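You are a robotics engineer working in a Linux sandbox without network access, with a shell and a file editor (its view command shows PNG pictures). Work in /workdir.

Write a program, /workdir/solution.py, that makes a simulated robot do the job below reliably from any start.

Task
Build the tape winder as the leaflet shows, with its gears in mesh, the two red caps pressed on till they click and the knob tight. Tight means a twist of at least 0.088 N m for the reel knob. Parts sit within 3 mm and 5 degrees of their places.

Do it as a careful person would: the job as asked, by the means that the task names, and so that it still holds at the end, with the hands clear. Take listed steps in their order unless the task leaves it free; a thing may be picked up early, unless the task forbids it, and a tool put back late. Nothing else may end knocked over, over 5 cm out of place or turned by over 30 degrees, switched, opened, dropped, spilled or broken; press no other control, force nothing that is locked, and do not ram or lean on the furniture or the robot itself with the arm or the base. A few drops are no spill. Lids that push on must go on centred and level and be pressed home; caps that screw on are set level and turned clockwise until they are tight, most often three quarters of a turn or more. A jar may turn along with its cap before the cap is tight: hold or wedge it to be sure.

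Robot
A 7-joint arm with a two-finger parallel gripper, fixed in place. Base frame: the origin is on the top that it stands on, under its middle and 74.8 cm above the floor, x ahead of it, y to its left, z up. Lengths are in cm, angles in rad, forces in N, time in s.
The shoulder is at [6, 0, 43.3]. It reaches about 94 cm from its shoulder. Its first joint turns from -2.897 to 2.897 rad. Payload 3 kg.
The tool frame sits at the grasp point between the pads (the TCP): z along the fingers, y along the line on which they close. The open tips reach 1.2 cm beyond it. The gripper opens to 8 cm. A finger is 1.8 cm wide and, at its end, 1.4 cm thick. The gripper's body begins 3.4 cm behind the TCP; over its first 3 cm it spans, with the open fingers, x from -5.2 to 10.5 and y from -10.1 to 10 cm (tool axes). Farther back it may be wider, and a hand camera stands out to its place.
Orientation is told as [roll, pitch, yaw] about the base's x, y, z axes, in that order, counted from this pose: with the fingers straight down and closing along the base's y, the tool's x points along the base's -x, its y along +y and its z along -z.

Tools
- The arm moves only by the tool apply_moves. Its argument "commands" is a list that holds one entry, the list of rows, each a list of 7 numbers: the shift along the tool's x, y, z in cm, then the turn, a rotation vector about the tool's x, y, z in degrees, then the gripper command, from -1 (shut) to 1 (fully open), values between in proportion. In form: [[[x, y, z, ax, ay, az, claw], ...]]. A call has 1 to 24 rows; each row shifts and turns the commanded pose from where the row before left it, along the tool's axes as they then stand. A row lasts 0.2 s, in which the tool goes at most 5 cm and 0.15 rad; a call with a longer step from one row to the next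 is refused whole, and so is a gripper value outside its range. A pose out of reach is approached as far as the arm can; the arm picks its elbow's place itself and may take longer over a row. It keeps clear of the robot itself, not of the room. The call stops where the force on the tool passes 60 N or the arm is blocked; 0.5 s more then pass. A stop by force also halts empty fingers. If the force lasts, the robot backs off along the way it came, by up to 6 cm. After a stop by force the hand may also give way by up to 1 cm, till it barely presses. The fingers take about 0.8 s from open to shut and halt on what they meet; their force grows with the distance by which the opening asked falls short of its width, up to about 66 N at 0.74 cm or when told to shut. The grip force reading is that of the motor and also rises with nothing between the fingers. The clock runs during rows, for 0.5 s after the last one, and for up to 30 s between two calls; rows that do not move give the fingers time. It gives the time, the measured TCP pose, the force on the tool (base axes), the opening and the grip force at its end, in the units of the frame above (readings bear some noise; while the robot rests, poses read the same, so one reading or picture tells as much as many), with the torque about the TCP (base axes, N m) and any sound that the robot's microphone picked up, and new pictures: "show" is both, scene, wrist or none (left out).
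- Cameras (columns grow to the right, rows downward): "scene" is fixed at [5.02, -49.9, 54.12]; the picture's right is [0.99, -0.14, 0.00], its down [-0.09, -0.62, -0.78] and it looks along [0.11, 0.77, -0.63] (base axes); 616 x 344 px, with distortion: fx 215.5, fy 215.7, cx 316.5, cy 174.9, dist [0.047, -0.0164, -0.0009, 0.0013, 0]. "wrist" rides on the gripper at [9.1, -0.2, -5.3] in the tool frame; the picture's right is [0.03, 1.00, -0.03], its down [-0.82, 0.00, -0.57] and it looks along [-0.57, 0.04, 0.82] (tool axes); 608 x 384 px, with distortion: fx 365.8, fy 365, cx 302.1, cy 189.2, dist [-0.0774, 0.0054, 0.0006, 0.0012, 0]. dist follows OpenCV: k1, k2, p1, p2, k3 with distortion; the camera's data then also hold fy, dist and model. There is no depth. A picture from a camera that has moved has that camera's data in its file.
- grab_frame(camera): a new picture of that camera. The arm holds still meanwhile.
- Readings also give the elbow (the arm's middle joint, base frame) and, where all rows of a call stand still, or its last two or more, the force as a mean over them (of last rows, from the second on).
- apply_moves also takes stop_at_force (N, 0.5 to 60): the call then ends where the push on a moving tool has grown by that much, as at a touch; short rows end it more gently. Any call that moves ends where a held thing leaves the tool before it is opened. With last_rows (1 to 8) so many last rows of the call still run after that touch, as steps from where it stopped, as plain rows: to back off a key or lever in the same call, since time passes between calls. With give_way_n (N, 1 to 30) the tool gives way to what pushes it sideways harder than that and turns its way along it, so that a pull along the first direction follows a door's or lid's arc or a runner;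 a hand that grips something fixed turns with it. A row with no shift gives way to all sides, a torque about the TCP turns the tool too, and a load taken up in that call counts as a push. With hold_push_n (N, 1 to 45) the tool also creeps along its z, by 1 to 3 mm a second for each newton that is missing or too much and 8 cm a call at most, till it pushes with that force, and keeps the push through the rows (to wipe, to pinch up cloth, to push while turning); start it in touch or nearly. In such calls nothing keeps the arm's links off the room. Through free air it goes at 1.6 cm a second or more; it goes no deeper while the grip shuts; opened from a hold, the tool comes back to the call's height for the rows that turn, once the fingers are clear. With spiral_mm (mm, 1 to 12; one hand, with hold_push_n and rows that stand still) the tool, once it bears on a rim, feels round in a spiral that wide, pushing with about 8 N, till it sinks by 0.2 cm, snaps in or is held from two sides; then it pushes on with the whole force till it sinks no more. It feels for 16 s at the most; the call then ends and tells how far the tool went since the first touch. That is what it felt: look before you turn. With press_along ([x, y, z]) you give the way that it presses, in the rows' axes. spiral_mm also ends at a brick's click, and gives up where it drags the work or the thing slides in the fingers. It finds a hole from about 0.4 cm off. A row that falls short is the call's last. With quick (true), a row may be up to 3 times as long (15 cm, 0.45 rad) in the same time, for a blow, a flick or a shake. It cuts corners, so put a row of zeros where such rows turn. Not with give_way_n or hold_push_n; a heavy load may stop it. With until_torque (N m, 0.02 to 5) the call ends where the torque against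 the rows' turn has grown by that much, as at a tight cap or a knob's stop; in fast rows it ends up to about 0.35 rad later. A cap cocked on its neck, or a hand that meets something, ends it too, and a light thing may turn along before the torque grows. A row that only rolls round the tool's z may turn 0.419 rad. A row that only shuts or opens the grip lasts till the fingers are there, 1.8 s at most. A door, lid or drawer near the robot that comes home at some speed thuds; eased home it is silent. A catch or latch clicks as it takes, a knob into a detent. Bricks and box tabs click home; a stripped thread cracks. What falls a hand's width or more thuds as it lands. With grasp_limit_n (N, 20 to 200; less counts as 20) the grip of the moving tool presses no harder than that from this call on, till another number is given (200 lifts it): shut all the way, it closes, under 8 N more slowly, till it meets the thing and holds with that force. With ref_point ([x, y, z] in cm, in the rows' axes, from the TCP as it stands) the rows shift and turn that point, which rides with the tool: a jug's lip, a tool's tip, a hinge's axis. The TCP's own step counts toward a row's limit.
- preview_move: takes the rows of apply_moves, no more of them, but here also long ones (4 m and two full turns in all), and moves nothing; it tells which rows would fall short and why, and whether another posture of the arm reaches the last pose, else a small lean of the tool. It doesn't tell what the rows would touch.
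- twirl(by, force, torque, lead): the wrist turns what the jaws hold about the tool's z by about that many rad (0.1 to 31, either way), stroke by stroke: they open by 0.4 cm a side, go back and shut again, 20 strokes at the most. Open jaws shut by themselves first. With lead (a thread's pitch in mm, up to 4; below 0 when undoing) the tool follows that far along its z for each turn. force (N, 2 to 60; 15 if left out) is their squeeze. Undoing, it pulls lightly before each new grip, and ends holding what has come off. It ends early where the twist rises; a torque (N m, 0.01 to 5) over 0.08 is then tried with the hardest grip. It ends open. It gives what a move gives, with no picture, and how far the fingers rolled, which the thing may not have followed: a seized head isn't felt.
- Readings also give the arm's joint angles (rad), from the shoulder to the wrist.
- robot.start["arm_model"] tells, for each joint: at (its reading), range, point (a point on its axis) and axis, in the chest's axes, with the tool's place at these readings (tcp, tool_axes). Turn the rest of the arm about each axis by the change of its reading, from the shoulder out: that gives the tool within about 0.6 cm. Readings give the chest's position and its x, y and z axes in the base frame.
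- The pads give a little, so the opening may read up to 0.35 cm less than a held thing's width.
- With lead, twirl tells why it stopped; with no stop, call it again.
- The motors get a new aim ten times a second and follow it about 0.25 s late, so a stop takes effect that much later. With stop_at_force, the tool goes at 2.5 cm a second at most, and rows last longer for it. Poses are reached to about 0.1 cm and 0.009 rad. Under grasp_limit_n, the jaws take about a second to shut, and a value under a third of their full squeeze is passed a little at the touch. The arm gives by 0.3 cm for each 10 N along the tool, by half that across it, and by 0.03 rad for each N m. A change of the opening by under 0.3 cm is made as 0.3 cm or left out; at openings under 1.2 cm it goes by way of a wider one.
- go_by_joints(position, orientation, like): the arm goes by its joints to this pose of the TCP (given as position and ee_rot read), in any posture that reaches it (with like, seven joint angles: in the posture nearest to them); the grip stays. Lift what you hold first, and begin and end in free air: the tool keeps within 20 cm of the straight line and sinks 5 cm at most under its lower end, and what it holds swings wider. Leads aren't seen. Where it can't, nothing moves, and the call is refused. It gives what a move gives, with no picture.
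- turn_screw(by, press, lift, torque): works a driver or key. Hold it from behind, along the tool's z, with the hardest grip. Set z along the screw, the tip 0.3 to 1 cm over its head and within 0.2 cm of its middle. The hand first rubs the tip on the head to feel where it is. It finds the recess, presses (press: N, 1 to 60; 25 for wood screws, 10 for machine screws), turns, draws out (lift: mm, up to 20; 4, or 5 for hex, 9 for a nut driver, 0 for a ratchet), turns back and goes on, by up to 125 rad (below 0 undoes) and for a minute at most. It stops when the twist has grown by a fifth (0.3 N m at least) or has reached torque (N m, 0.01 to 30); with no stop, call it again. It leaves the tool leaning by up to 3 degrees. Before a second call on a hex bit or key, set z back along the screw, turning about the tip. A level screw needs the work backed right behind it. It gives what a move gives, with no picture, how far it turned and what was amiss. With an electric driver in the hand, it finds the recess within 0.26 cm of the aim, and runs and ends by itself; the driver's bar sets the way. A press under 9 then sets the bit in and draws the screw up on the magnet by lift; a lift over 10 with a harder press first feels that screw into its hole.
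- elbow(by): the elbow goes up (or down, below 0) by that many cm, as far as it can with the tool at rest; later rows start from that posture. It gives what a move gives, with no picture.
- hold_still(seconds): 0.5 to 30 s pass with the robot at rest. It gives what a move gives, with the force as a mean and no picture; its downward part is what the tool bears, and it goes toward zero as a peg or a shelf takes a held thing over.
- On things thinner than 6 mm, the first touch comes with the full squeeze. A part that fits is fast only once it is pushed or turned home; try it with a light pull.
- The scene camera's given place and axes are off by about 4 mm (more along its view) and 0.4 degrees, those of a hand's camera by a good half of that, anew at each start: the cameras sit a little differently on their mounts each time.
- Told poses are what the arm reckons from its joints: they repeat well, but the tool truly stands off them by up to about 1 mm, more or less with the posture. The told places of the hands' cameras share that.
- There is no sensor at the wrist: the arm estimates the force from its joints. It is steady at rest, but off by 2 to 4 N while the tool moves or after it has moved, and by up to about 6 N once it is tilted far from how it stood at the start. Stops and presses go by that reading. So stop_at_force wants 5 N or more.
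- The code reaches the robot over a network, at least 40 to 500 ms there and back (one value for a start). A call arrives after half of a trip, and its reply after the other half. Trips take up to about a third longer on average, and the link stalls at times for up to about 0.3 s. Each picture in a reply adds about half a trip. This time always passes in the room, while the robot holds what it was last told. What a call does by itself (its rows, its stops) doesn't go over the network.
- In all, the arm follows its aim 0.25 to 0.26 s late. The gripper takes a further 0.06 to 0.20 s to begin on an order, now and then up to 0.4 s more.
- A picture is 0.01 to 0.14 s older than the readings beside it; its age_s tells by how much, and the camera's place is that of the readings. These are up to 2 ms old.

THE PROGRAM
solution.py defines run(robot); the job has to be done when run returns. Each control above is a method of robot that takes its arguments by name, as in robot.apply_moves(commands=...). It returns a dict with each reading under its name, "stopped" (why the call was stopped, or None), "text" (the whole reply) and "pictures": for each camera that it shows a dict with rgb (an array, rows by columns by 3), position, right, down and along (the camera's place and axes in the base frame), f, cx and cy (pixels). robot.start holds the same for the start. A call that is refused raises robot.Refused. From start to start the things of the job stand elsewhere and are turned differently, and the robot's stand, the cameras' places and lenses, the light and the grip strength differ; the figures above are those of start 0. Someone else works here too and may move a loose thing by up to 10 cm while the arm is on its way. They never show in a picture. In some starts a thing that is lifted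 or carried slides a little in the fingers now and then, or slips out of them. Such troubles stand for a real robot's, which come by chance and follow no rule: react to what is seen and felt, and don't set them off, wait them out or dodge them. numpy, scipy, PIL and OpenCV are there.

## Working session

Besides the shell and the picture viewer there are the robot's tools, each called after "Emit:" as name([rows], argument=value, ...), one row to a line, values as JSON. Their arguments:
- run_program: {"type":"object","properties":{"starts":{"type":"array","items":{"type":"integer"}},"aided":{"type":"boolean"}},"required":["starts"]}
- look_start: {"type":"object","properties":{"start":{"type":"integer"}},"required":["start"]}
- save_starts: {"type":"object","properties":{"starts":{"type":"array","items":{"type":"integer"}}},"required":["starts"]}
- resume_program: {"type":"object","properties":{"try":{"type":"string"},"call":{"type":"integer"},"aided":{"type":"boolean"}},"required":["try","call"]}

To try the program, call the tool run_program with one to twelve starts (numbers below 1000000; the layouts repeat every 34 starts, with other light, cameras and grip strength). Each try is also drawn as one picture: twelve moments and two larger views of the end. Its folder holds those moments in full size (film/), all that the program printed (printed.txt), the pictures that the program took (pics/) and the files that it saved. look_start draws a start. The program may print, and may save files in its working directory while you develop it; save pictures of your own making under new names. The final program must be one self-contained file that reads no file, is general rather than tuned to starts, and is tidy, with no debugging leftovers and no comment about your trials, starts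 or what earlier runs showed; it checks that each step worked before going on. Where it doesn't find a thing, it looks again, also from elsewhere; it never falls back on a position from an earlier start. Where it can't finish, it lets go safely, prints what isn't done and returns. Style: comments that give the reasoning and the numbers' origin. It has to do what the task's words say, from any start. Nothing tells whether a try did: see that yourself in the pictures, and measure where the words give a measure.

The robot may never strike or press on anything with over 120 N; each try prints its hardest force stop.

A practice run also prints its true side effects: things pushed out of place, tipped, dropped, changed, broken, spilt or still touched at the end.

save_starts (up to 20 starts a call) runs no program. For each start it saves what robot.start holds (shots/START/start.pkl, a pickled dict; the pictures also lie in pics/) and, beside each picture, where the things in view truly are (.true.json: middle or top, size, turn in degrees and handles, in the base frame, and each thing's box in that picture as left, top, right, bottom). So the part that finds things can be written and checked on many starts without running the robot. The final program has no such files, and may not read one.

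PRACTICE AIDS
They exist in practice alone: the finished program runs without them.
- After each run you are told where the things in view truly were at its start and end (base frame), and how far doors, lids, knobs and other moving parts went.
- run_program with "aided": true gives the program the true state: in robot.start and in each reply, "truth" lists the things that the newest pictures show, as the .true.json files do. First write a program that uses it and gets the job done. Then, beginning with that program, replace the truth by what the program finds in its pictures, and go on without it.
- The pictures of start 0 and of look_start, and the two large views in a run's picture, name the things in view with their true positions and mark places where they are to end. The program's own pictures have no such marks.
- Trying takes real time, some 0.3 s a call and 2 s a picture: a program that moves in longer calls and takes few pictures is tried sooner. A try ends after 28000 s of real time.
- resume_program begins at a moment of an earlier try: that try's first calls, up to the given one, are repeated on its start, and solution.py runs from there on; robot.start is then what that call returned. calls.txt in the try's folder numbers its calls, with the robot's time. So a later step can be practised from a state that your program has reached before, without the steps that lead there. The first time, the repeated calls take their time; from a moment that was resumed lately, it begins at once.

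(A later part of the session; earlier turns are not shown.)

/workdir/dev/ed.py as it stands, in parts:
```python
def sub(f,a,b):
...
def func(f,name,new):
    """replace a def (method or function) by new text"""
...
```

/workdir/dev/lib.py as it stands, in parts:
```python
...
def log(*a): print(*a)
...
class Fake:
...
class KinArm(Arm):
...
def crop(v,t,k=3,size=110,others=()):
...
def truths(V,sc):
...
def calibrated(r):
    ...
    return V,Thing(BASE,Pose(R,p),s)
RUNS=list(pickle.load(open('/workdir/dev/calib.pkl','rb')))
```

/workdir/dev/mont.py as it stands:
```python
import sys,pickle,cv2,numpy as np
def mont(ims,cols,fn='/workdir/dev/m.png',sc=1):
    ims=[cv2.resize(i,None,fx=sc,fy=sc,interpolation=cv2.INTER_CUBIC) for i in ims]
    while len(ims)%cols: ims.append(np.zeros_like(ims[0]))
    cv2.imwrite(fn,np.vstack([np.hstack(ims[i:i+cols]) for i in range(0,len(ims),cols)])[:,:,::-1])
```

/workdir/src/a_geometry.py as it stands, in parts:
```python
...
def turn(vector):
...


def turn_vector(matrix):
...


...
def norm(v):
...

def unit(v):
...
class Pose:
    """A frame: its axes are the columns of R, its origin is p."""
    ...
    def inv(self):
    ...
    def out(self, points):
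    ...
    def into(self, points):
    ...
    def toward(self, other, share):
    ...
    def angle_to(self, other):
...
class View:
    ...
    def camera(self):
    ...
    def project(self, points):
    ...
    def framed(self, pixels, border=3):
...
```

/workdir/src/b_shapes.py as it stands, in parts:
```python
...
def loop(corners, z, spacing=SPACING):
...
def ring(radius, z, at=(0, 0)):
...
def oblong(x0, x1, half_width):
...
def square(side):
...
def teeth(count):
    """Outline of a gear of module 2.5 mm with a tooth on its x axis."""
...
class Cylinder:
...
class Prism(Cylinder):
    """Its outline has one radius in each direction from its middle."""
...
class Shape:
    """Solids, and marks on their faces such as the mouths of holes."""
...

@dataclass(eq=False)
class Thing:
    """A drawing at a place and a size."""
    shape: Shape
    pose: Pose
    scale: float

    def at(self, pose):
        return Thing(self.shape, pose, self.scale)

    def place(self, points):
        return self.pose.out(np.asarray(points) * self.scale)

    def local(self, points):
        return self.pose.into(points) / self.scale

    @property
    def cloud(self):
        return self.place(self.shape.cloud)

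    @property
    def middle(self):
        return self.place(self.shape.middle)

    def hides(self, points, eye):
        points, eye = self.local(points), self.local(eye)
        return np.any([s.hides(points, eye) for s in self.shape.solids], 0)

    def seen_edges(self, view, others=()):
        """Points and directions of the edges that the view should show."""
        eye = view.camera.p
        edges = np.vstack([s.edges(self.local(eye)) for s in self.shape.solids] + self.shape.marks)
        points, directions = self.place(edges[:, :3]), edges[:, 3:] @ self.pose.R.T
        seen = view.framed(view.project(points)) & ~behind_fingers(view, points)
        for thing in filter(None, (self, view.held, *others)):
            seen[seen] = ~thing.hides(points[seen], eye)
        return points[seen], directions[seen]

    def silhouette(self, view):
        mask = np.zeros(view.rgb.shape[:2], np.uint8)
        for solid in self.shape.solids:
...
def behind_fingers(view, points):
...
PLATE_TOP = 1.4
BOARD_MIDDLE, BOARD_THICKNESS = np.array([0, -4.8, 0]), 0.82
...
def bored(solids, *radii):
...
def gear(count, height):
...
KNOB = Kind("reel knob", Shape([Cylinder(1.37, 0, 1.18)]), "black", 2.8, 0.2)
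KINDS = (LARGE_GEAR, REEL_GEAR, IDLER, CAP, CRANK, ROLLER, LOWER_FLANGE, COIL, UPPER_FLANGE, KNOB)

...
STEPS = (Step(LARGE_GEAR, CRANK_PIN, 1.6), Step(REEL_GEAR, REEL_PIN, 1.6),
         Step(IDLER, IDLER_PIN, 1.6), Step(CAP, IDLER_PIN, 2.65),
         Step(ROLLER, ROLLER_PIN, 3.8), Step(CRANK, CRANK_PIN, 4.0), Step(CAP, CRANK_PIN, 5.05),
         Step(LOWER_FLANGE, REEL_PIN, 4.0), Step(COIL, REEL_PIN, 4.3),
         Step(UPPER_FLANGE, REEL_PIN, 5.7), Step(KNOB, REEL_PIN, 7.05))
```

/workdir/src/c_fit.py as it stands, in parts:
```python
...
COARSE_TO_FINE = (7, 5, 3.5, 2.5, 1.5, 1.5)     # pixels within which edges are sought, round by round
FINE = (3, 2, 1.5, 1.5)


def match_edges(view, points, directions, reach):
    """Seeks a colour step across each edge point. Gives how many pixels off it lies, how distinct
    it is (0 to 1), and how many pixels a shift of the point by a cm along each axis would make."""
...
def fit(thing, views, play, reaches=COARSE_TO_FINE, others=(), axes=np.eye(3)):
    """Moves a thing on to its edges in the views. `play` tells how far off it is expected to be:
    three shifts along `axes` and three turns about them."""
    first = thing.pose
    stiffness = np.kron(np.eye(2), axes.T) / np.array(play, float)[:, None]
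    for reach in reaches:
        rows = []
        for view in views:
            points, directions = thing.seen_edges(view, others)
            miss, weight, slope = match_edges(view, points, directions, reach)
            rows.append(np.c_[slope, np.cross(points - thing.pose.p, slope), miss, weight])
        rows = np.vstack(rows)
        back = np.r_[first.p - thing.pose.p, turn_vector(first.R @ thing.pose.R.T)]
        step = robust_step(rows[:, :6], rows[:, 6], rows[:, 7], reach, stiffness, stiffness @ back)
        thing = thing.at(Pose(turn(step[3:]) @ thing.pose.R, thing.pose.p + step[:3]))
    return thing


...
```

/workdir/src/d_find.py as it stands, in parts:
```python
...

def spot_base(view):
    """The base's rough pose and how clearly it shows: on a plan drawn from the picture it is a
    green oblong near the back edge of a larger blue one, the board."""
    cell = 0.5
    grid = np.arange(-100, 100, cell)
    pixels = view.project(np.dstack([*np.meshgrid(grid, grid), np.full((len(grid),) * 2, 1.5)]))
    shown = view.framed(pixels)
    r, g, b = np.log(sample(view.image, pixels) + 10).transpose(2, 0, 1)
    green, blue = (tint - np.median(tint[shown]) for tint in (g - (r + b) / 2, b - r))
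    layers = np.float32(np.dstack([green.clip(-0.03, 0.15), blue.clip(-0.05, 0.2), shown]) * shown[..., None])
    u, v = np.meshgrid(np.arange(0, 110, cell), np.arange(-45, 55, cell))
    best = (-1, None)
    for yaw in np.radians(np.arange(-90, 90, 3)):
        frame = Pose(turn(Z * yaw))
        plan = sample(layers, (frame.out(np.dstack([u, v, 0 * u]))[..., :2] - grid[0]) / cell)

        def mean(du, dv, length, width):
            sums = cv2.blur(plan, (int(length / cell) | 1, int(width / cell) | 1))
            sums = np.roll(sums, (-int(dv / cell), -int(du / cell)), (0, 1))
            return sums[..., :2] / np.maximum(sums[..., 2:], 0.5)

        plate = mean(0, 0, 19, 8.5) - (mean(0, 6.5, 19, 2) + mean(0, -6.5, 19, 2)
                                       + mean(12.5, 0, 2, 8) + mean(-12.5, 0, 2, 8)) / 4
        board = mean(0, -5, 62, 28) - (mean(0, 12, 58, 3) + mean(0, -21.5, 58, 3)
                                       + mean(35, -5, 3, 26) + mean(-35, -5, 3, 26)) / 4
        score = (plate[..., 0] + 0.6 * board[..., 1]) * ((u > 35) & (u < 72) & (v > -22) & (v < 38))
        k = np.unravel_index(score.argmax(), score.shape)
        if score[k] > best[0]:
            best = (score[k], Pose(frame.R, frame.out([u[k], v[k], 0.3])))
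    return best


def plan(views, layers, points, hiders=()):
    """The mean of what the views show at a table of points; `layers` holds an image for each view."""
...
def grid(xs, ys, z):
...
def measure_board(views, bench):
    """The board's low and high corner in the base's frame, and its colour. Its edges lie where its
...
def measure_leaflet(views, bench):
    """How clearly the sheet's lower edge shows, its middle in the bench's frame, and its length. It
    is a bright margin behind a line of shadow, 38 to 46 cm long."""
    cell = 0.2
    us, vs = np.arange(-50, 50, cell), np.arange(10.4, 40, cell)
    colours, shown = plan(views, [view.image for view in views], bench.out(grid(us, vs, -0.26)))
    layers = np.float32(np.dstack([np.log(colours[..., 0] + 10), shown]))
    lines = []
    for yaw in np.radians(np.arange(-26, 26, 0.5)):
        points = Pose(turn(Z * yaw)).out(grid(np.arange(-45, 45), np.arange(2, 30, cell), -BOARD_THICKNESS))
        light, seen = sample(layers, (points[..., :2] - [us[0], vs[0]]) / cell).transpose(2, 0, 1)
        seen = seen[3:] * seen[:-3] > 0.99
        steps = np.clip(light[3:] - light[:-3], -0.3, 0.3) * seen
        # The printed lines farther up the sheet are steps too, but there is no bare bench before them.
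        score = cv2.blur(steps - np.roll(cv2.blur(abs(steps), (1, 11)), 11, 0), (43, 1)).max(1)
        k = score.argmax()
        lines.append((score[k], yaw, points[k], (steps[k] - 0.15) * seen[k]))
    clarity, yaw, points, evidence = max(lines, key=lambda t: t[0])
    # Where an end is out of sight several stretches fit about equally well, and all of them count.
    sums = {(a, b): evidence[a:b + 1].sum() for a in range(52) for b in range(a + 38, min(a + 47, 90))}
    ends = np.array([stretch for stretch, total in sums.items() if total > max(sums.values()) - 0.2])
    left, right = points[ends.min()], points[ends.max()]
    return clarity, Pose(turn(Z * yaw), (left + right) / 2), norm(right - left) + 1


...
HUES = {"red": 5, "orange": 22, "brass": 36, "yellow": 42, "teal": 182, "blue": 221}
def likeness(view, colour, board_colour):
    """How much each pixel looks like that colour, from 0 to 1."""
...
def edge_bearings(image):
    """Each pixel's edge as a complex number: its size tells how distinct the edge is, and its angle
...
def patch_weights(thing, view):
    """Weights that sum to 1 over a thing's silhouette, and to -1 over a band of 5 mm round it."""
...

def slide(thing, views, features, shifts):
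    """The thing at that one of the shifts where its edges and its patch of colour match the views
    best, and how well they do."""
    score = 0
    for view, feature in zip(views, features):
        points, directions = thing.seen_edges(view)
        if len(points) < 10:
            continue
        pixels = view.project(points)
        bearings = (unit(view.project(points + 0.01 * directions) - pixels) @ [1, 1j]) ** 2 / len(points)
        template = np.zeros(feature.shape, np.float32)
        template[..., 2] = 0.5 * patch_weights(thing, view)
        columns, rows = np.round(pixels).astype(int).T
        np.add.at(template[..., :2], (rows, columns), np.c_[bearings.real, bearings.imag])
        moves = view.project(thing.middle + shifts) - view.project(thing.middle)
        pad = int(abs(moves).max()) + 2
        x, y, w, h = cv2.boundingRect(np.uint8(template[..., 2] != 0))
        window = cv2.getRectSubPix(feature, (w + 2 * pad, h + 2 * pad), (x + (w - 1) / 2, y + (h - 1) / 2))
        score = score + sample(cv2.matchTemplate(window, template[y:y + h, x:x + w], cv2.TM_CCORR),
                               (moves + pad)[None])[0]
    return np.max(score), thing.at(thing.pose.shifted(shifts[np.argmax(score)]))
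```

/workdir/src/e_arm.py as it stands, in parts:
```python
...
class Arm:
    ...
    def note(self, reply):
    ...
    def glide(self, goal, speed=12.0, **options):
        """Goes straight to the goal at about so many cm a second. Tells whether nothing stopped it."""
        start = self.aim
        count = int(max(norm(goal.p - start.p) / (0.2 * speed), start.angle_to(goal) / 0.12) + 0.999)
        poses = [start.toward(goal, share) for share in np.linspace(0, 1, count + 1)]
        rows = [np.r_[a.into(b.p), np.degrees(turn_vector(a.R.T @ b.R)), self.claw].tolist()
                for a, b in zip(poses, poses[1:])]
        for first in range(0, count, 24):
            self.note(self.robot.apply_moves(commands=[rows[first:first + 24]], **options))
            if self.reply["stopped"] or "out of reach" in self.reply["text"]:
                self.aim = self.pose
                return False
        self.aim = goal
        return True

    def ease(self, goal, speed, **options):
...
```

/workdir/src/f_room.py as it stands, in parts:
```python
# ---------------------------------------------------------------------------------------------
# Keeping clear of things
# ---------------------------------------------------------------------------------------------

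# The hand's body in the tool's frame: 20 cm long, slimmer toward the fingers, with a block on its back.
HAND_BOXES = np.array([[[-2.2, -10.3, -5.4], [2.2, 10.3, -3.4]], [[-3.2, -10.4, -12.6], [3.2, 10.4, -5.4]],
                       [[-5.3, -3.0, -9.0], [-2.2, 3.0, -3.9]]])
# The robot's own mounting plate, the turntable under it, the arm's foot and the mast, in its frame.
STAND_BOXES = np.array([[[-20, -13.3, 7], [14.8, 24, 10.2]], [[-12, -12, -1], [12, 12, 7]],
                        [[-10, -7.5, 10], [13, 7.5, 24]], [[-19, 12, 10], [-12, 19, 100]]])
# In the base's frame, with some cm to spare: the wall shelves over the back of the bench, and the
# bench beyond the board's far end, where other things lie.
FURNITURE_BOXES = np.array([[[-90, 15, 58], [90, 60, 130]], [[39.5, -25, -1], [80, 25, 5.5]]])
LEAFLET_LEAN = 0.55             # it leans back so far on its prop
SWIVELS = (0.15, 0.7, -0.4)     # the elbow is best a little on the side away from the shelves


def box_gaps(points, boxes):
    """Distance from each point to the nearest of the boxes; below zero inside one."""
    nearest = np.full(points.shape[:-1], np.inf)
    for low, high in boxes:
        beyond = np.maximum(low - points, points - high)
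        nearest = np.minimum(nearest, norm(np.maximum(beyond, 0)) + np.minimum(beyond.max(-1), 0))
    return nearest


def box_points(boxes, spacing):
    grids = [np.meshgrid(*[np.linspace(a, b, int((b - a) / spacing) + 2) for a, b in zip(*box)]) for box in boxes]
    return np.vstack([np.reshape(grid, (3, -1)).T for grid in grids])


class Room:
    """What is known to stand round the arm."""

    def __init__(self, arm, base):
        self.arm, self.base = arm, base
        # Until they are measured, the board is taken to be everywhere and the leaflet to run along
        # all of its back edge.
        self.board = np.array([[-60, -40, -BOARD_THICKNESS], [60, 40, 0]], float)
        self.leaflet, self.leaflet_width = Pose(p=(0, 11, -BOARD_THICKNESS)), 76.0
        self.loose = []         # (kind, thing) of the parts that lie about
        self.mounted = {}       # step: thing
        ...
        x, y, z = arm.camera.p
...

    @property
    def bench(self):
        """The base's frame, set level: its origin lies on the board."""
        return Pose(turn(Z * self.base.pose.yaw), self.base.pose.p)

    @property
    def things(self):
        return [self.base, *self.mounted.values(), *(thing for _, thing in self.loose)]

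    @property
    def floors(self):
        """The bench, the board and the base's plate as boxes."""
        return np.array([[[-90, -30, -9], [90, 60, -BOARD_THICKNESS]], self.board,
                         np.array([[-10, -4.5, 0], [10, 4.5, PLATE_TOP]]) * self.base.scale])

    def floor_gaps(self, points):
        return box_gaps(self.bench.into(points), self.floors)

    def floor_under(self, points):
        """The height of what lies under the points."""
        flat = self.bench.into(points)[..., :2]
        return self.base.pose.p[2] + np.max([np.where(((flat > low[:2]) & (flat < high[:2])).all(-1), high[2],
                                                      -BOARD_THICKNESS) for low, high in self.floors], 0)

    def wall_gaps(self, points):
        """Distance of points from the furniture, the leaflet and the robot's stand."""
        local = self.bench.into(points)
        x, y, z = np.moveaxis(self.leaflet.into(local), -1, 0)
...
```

```bash
cd /workdir/dev; python3 - <<'E'
from ed import *
sub('d','norm(right - left) + 1','norm(right - left) + 2')
f='/workdir/src/b_shapes.py'; s=open(f).read()
a=s.index('@dataclass(eq=False)\nclass Kind'); b=s.index('KINDS = (')
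s=s[:a]+'''@dataclass
class Grip:
    """Where the pads can bear on a part."""
    width: float
    tips: float         # height of the fingertips over its foot: 2 mm clear of what is under them
    flats: tuple = ()   # bearings in degrees along which the pads may close; any if there are none
    at: tuple = (0, 0)


@dataclass(eq=False)
class Kind:
    name: str
    colour: str
    shape: Shape
    grips: list         # it is mounted by the first; the others serve to move it or to stand it up
    period: float = 0   # degrees of spin after which it is the same again; 0 if it is round
    two_faced: bool = False     # it may go on either way up


QUARTERS = (0, 90, 180, 270)
GAPS = tuple(range(15, 360, 30))    # across two gaps of a small gear, each pad bears on two teeth
LARGE_GEAR = Kind("large gear", "white", gear(20, 3.39),
                  [Grip(1.4, 2.55, QUARTERS), Grip(2.1, 1.2), Grip(5.45, 0.18)], 90)
REEL_GEAR = Kind("reel gear", "blue", gear(12, 3.99),
                 [Grip(1.4, 2.6, QUARTERS), Grip(2.1, 1.2), Grip(3.4, 0.18, GAPS)], 90)
IDLER = Kind("idler gear", "yellow", bored([Prism(teeth(12), 0, 0.985)], 0.43),
             [Grip(3.4, 0.18, GAPS)], 30, two_faced=True)
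CAP = Kind("red cap", "red", Shape([Cylinder(0.746, 0, 1.04)], [ring(0.3, 0)]), [Grip(1.5, 0.18)])
CRANK = Kind("crank", "black",
             Shape([Cylinder(1.342, 0, 0.98), Prism(oblong(-3.66, -1.1, 0.63), 0, 0.75),
                    Cylinder(0.69, 1.05, 3.42, (-3.0, 0))], [loop(square(1.48), z) for z in (0, 0.98)]),
             [Grip(2.7, 0.18, (90, 270)), Grip(1.4, 1.6, at=(-3.0, 0))], 360)
ROLLER = Kind("guide roller", "brass",
              bored([Cylinder(1.085, 0, 0.27), Cylinder(0.79, 0.27, 1.92), Cylinder(1.085, 1.92, 2.19)], 0.43),
              [Grip(2.2, 0.18)], two_faced=True)
LOWER_FLANGE = Kind("lower flange", "orange",
                    Shape([Cylinder(2.785, 0, 0.28), Cylinder(1.186, 0.28, 1.685)],
                          [loop(square(1.485), z) for z in (0, 1.685)]),
                    [Grip(2.4, 0.45), Grip(5.6, -0.3)], 90)
COIL = Kind("tape coil", "black", bored([Cylinder(2.39, 0, 1.335)], 1.25, 1.39),
            [Grip(4.8, 0.22)], two_faced=True)
UPPER_FLANGE = Kind("upper flange", "teal",
                    bored([Cylinder(2.785, 0, 0.28), Cylinder(0.975, 0.28, 1.28)], 0.425),
                    [Grip(2.0, 0.45), Grip(5.6, -0.3)])
KNOB = Kind("reel knob", "black", Shape([Cylinder(1.37, 0, 1.18)], [ring(0.3, 0)]), [Grip(2.8, 0.2)])
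'''+s[b:]
open(f,'w').write(s)

# arm
sub('e','''        start = self.aim
        count = int(max(norm(goal.p - start.p) / (0.2 * speed), start.angle_to(goal) / 0.12) + 0.999)
        poses = [start.toward(goal, share) for share in np.linspace(0, 1, count + 1)]
        rows = [np.r_[a.into(b.p), np.degrees(turn_vector(a.R.T @ b.R)), self.claw].tolist()
                for a, b in zip(poses, poses[1:])]
        for first in range(0, count, 24):
            self.note(self.robot.apply_moves(commands=[rows[first:first + 24]], **options))
            if self.reply["stopped"] or "out of reach" in self.reply["text"]:
                self.aim = self.pose
                return False
        self.aim = goal
        return True
''','''        count = int(max(norm(goal.p - self.aim.p) / (0.2 * speed), self.aim.angle_to(goal) / 0.12) + 0.999)
        return self.follow([self.aim.toward(goal, (k + 1) / count) for k in range(count)], **options)

    def follow(self, poses, **options):
        """Goes through the poses, one a row. Tells whether nothing stopped it."""
        rows = []
        for pose in poses:
            step, self.aim = self.aim.inv() @ pose, pose
            rows.append(np.r_[step.p, np.degrees(turn_vector(step.R)), self.claw].tolist())
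        for first in range(0, len(rows), 24):
            self.note(self.robot.apply_moves(commands=[rows[first:first + 24]], **options))
            if self.reply["stopped"] or "out of reach" in self.reply["text"]:
                self.aim = self.pose
                return False
        return True

    def stir(self, radius, twist, push):
        """Circles out to the radius and back, twisting to and fro, while it pushes along the tool."""
        self.follow([self.aim @ Pose(turn(Z * twist * np.sin(2 * a)), turn(Z * 5 * a) @ X * radius * np.sin(a))
                     for a in np.linspace(0, np.pi, 25)[1:]], hold_push_n=push)
        # The push has moved the aim along the tool, which yields 3 mm for each 10 N.
        self.aim = self.aim @ Pose(p=Z * self.aim.into(self.pose.p)[2])
''')
E
grep -n "commanded pose" -r ../runs/013_start1/log.txt | head -3; grep -A16 'wiggle' ../runs/013_start1/log.txt | head -3; grep -A17 'spiral' ../runs/013_start1/log.txt | tail -9 | cut -c1-200
```

```text
48:[114]    ! apply_moves None stopped in row 2: it sank and bears again, or is held from two sides; the commanded pose is now the measured one False [50.67 20.46  4.31]
63:stopped in row 2: it sank and bears again, or is held from two sides; the commanded pose is now the measured one
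[115]   wiggle [-0.    0.02 -0.  ] [-2.2 -2.3  7.9]
[116]   down False [0.   0.01 0.01] [ 0.4 -1.2  0.5] 3.360
[119]   check 0.717 [-0.   -0.03 -0.02] 0.705
elbow: [30.89, 10.01, 61.9]
joints allow a turn about the tool's z of: [5.236, -2.094]
the tool went since the first touch: [-0.05, -0.06, 0.06]
chest position: [0.02, 0.0, 43.31]
chest axes: [[1.0, 0.0, 0.0], [0.0, 1.0, 0.0], [0.0, 0.0, 1.0]]
stopped in row 2: it sank and bears again, or is held from two sides; the commanded pose is now the measured one
[115]   wiggle [-0.    0.02 -0.  ] [-2.2 -2.3  7.9]
[116]   down False [0.   0.01 0.01] [ 0.4 -1.2  0.5] 3.360
[119]   check 0.717 [-0.   -0.03 -0.02] 0.705
```

```bash
cd /workdir/dev; python3 - <<'E'
from ed import *
sub('b','''    def place(self, points):''','''    def around(self, middle, R):
        """The thing with its middle there and these axes."""
        return self.at(Pose(R, middle - R @ self.shape.middle * self.scale))

    def flipped(self):
        return self.around(self.middle, self.pose.R @ turn(np.pi * X))

    def place(self, points):''')
func('c','support','''
def matches(thing, view, others=()):
    """How well the view bears out each point of a thing's edges, from 0 to 1."""
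    miss, weight, _ = match_edges(view, *thing.seen_edges(view, others), 2)
    return weight * np.exp(-(miss / 0.8) ** 2)


def support(thing, views, others=()):
    """Which share of a thing's edges the views bear out."""
    points = np.concatenate([matches(thing, view, others) for view in views])
    return points.sum() / max(len(points), 20)
''')
sub('c','''FINE = (3, 2, 1.5, 1.5)
''','''FINE = (3, 2, 1.5, 1.5)
FAR_TO_FINE = (24, 20, 16, 13, 10, 8) + COARSE_TO_FINE
# Of a thing's edges 40 to 80% show in a picture; a drawing laid on something else gets up to 30%.
CONVINCING = 0.34
''')
sub('d','''def spot_base(view):
    """The base's rough pose and how clearly it shows: on a plan drawn from the picture it is a
    green oblong near the back edge of a larger blue one, the board."""''','''def spot_base(view, about=0.0, board_share=0.6):
    """The base's rough pose, turned by less than a right angle from `about`. On a plan drawn from
    the picture it is a green oblong near the back edge of a larger blue one, the board."""''')
sub('d','for yaw in np.radians(np.arange(-90, 90, 3)):','for yaw in about + np.radians(np.arange(-90, 90, 3)):')
sub('d','plate[..., 0] + 0.6 * board[..., 1]','plate[..., 0] + board_share * board[..., 1]')
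sub('d','''frame.out([u[k], v[k], 0.3])))
    return best
''','''frame.out([u[k], v[k], 0.3])))
    return best[1]
''')
sub('d','def slide(thing, views, features, shifts):','def slide(thing, views, features, shifts, others):')
sub('d','points, directions = thing.seen_edges(view)\n        if len','points, directions = thing.seen_edges(view, others)\n        if len')

sub('f','''        self.arm, self.base = arm, base
''','''        self.arm, self.base = arm, base
        self.bench = base.pose      # the frame of the bench's fittings: where the base first stood
''')
func('f','bench','''
    @property
    def winder(self):
        return [self.base, *self.mounted.values()]
''')
sub('f','return [self.base, *self.mounted.values(), *(thing for _, thing in self.loose)]','return self.winder + [thing for _, thing in self.loose]')
func('f','floors','''
    @property
    def floors(self):
        """The bench, the board and the base's plate, each as a frame and a box in it."""
        return [(self.bench, np.array([[-90, -30, -9], [90, 60, -BOARD_THICKNESS]])), (self.bench, self.board),
                (self.base.pose, np.array([[-10, -4.5, 0], [10, 4.5, PLATE_TOP]]) * self.base.scale)]

    def move_base(self, pose):
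        """Notes where the base now stands, with all that is on it."""
        move = pose @ self.base.pose.inv()
        self.base = self.base.at(pose)
        self.mounted = {step: thing.at(move @ thing.pose) for step, thing in self.mounted.items()}
''')
func('f','floor_gaps','''
    def floor_gaps(self, points):
        return np.min([box_gaps(frame.into(points), [box]) for frame, box in self.floors], 0)
''')
func('f','floor_under','''
    def floor_under(self, points):
        """The height of what lies under the points."""
        heights = self.bench.p[2] - BOARD_THICKNESS
        for frame, box in self.floors:
            over = box_gaps(frame.into(points)[..., :2], [box[:, :2]]) < 0
            heights = np.where(over, self.bench.p[2] + box[1, 2], heights)
        return heights
''')
s=open('/workdir/src/f_room.py').read().replace('self.base.pose.p[2]','self.bench.p[2]'); open('/workdir/src/f_room.py','w').write(s)
open('/workdir/src/g_parts.py','w').write('''# ---------------------------------------------------------------------------------------------
# The loose parts
# ---------------------------------------------------------------------------------------------

def best_views(views, spot, count=3):
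    """The views that show a spot whole and from nearest."""
    around = spot + 2 * np.vstack([np.eye(3), -np.eye(3)[:2]])

    def demerit(view):
        hidden = ~view.framed(view.project(around)) | behind_fingers(view, around)
        return 100 * hidden.sum() + norm(view.camera.p - spot)

    views = sorted(views, key=demerit)[:count]
    return [view for view in views if demerit(view) < demerit(views[0]) + 60]


class Finder:
    """Finds and measures the loose parts."""

    def __init__(self, room, board_colour):
        self.room, self.board_colour = room, board_colour
        self.dice = np.random.default_rng(0)

    def layers(self, kind, views):
        """The views' likeness to the kind's colour, less that of the mounted parts."""
        layers = []
        for view in views:
            layer = likeness(view, kind.colour, self.board_colour).copy()
            for thing in self.room.mounted.values():
                inside = thing.silhouette(view)
                if layer[inside].sum() > 0.5 * inside.sum():
                    layer[inside] = 0
            layers.append(layer)
        return layers

    def features(self, kind, views):
        edges = [edge_bearings(view.image) for view in views]
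        return [np.float32(np.dstack([e.real, e.imag, layer])) for e, layer in zip(edges, self.layers(kind, views))]

    def rating(self, kind, thing, views):
        """How well a thing is borne out: the share of its edges that show, or nothing if its colour
        doesn't. Black and white stand out less, what with gleams, shadows and the pale bench."""
        patch = np.mean([(patch_weights(thing, view) * likeness(view, kind.colour, self.board_colour)).sum()
                         for view in views])
        return support(thing, views, self.room.winder) * (patch > (0.4 if kind.colour in HUES else 0.1))

    def spots(self, kind, views, heights):
        """The places with a patch of the kind's colour and size, so high over what is under them.
        The likeliest come first."""
        room, cell, layers = self.room, 0.4, self.layers(kind, views)
        size, found = kind.shape.radius / cell, []
        for height in heights:
            points = room.bench.out(grid(np.arange(-44, 46, cell), np.arange(-26, 24, cell), 0))
            points[..., 2] = room.floor_under(points) + height
            like = plan(views, layers, points, room.mounted.values())[0][..., 0]
            score = cv2.GaussianBlur(like, (0, 0), 0.5 * size) - 1.3 * cv2.GaussianBlur(like, (0, 0), 1.3 * size)
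            peaks = (score == cv2.dilate(score, np.ones((7, 7)))) & (score > 0.05) & (room.wall_gaps(points) > 0.5)
            found += zip(score[peaks], points[peaks])
        spots = []
        for _, spot in sorted(found, key=lambda t: -t[0]):
            if all(norm((spot - other)[:2]) > 1.5 for other in spots):
                spots.append(spot)
        return spots

    def best_fit(self, kind, views, tries, play):
        """Fits the best of the scored tries. Gives the highest rating and its thing."""
        others = self.room.winder
        fits = [fit(thing, views, play, FINE, others) for _, thing in sorted(tries, key=lambda t: -t[0])[:4]]
        rating, thing = max(((self.rating(kind, thing, views), thing) for thing in fits), key=lambda t: t[0])

        def merit(face):
            # A cap or the knob on its head differs only by the edge of its hole, so each edge counts.
            if kind.two_faced:
                return face.pose.R[2, 2]
            return sum((matches(face, view, others) - CONVINCING).sum() for view in views)

        return rating, max(thing, thing.flipped(), key=merit)

    def standing(self, kind, views, spot):
        """The rating and the likeliest pose of such a part that stands near the spot."""
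        room, features = self.room, self.features(kind, views)
        # Near an edge it may stand on either level, or tilted from the one to the other.
        around = ring(kind.shape.radius + 0.8, 0)[:, :3]
        floors = room.floor_under(spot + around)
        downhill = np.cross(unit((floors - floors.mean()) @ around), Z)
        tilts = (0, 0.2, 0.4) if np.ptp(floors) > 0.1 else (0,)
        steps = np.arange(-1.3, 1.3, 0.06)
        shifts = np.vstack([grid(steps, steps, z).reshape(-1, 3)
                            for z in np.arange(floors.min(), floors.max() + 0.1, BOARD_THICKNESS / 3)])
        spins = np.arange(0, np.radians(kind.period) or 1e-3, 0.25 / kind.shape.radius)
        tries = []
        for tilt, spin in itertools.product(tilts, spins):
            thing = Thing(kind.shape, Pose(turn(tilt * downhill) @ turn(Z * spin)), room.base.scale)
            thing.pose.p += [*(spot - thing.middle)[:2], -thing.cloud[:, 2].min()]
            tries.append(slide(thing, views, features, shifts, room.winder))
        lean = 0.15 if len(tilts) > 1 else 0.01
        return self.best_fit(kind, views, tries, (0.3, 0.3, 0.05 + lean, lean, lean, 0.2))

    def lying(self, kind, views, spot, hints=()):
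        """The same for a part that may lie any way up and on anything: of many attitudes, the best
        are varied by ever less."""
        room, features = self.room, self.features(kind, views)
        steps = np.arange(-1.3, 1.3, 0.1)
        shifts = np.vstack([grid(steps, steps, z).reshape(-1, 3) for z in steps[::2]])
        part = Thing(kind.shape, Pose(), room.base.scale)
        attitudes = [*Rotation.random(150, self.dice).as_matrix(), *turn(np.outer(np.arange(0, 6.3, 0.4), Z))]
        things, tries = [*hints, *(part.around(spot, R) for R in attitudes)], []
        for spread in (0.3, 0.2, 0.12, 0.07, 0):
            tries += [slide(thing, views, features, shifts, room.winder) for thing in things]
            tries = sorted(tries, key=lambda t: -t[0])[:10]
            things = [thing.around(thing.middle, turn(self.dice.normal(0, spread, 3)) @ thing.pose.R)
                      for _, thing in tries * 6]
        return self.best_fit(kind, views, tries, [0.3] * 6)

    def measure(self, kind, views, expected):
        """The rating and the pose of a part that should be about as expected."""
        found = [self.standing(kind, views, expected.middle)]
        if found[0][0] < SURE:
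            found.append(self.lying(kind, views, expected.middle, [expected]))
        return max(found, key=lambda t: t[0])

    def take_stock(self, views):
        """Lists all the parts that lie about: first those that plainly stand, then the rest."""
        room = self.room
        room.loose = []
        for thorough, kind in itertools.product((False, True), KINDS):
            wanted = (sum(step.kind is kind and step not in room.mounted for step in STEPS)
                      - sum(known is kind for known, _ in room.loose))
            if not wanted:
                continue
            spots = [spot for spot in self.spots(kind, views, [0.8]) if self.is_vacant(spot)]
            found = [self.standing(kind, best_views(views, spot), spot) for spot in spots[:wanted + 4]]
            if thorough:
                spots = [spot for spot in self.spots(kind, views, np.arange(0.8, 7.5, 1.1)) if self.is_vacant(spot)]
                found += [self.lying(kind, best_views(views, spot), spot) for spot in spots[:wanted + 2]]
            for rating, thing in sorted(found, key=lambda t: -t[0]):
                if wanted and rating > (CONVINCING if thorough else SURE) and self.is_vacant(thing.middle):
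                    room.loose.append((kind, thing))
                    wanted -= 1
                    log("  stock", "THOROUGH" * thorough, kind.name, rating, thing.middle, np.degrees(thing.pose.tilt))  #DBG

    def is_vacant(self, spot):
        """Whether no other part is known to be there."""
        room = self.room
        return (all(norm((thing.cloud - spot)[:, :2]).min() > 0.7 and norm(thing.middle - spot) > 1.2
                    for _, thing in room.loose)
                and all(norm(thing.middle - spot) > 0.6 for thing in room.mounted.values()))


''')
sub('c','CONVINCING = 0.34\n','CONVINCING, SURE = 0.34, 0.48\n')
E
cat > t10.py <<'E'
from lib import *
def setup(r,nv=12):
    V,b=calibrated(r); n=int(r.split('start')[1]); room=Room(KinArm(Fake(n)),b); V=V[:nv]; room.bench=Pose(turn(Z*b.pose.yaw),b.pose.p)
    room.board,col=measure_board(V,room.bench); _,room.leaflet,room.leaflet_width=measure_leaflet(V,room.bench)
    return V,room,Finder(room,col)
if __name__=='__main__':
  import lib
  for r in RUNS[int(sys.argv[1])::2]:
    V,room,F=setup(r); T=truths(V,room.base.scale); t0=time.time(); out=[]
    lib.log=lambda *a: out.append(a)
    F.take_stock(V[:int(sys.argv[2])])
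    print(r,'%.0fs'%(time.time()-t0),len(out),' '.join('%s%s %.2f d%.1f;'%(a[1],a[2][:5],a[3],10*min(norm(t.middle-a[4]) for k,t,_ in T if k.name==a[2])) for a in out),flush=True)
E
export OMP_NUM_THREADS=1; (python3 t10.py 0 6 > o0.txt & python3 t10.py 1 6 > o1.txt; wait); cat o0.txt o1.txt
```

```text
008_start1 21s 11 large 0.55 d1.3; reel  0.49 d1.0; idler 0.56 d0.3; red c 0.75 d1.6; red c 0.73 d1.5; crank 0.52 d1.8; guide 0.63 d0.9; lower 0.73 d1.9; tape  0.75 d0.3; upper 0.78 d0.7; reel  0.56 d1.4;
011_start5 18s 11 large 0.56 d0.3; reel  0.52 d0.6; idler 0.64 d0.4; red c 0.81 d1.5; red c 0.78 d1.1; crank 0.59 d1.0; guide 0.59 d2.7; lower 0.72 d0.2; tape  0.82 d0.9; upper 0.76 d1.3; reel  0.59 d1.3;
011_start10 23s 11 large 0.58 d1.1; reel  0.56 d1.1; idler 0.59 d0.4; red c 0.78 d1.1; red c 0.74 d1.2; crank 0.60 d2.2; guide 0.62 d1.2; lower 0.80 d1.4; tape  0.83 d0.9; upper 0.79 d1.3; reel  0.63 d0.9;
011_start18 27s 11 large 0.53 d0.5; reel  0.49 d0.6; idler 0.63 d1.2; red c 0.77 d1.9; red c 0.70 d1.4; crank 0.58 d1.2; guide 0.65 d1.5; lower 0.76 d1.0; tape  0.83 d0.8; upper 0.77 d0.6; reel  0.56 d1.3;
011_start23 22s 11 large 0.55 d1.2; reel  0.52 d1.2; idler 0.57 d0.8; red c 0.76 d0.5; red c 0.74 d0.4; crank 0.57 d0.9; guide 0.67 d0.8; lower 0.78 d1.0; tape  0.70 d4.2; upper 0.70 d2.4; reel  0.56 d0.7;
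011_start2 62s 11 large 0.50 d0.4; idler 0.55 d0.5; red c 0.75 d0.7; red c 0.72 d0.5; guide 0.58 d0.4; lower 0.69 d0.8; tape  0.63 d0.7; upper 0.66 d0.6; reel  0.56 d0.7; THOROUGHreel  0.44 d0.4; THOROUGHcrank 0.56 d481.0;
011_start6 26s 11 large 0.56 d0.4; reel  0.51 d0.4; idler 0.61 d0.5; red c 0.77 d0.8; red c 0.75 d0.6; crank 0.53 d0.8; guide 0.64 d0.5; lower 0.62 d7.8; tape  0.82 d0.5; upper 0.80 d0.7; reel  0.55 d1.1;
011_start12 37s 11 large 0.58 d0.8; idler 0.55 d0.1; red c 0.71 d0.8; red c 0.69 d0.7; crank 0.52 d0.8; guide 0.62 d0.8; lower 0.76 d0.7; tape  0.72 d2.1; upper 0.79 d0.7; reel  0.53 d0.7; THOROUGHreel  0.47 d0.7;
011_start22 49s 11 large 0.50 d1.2; idler 0.62 d1.2; red c 0.74 d2.0; red c 0.71 d2.2; crank 0.55 d2.2; guide 0.56 d1.5; lower 0.78 d0.7; tape  0.70 d1.4; upper 0.67 d5.2; reel  0.57 d1.8; THOROUGHreel  0.48 d1.1;
```

```bash
cd /workdir/dev; cat > t11.py <<'E'
from t10 import *
V,room,F=setup('011_start2'); V=V[:6]; F.take_stock(V)
t=room.loose.pop()[1]; T=[x for k,x,_ in truths(V,room.base.scale) if k is CRANK][0]
print(room.bench.into(t.middle),room.bench.into(T.middle),T.middle,F.spots(CRANK,V,[.8])[:6],F.standing(CRANK,best_views(V,T.middle),T.middle)[0])
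ims=[crop(v,x) for x in (t,T) for v in best_views(V,x.middle)]
cv2.imwrite('m.png',np.hstack(ims)[...,::-1])
E
python3 t11.py | tail -3
```

```text
  stock THOROUGH reel gear 0.44238961549705846 [ 30.51 -33.31   2.27] 0.1805226922462768
  stock THOROUGH crank 0.5625749512245551 [ 68.35 -16.77   4.81] 20.218035469068496
[18.63 17.6   4.5 ] [-23.94  -4.61   1.78] [21.  -8.8  2.1] [array([20.84, -8.92,  1.12]), array([ 40.34, -34.2 ,   1.12]), array([ 49.05, -37.27,   1.12]), array([  7.93, -16.71,   1.12]), array([ 30.51, -31.28,   1.12]), array([ 47.98, -25.43,   2.51])] 0.47159874988568157
```

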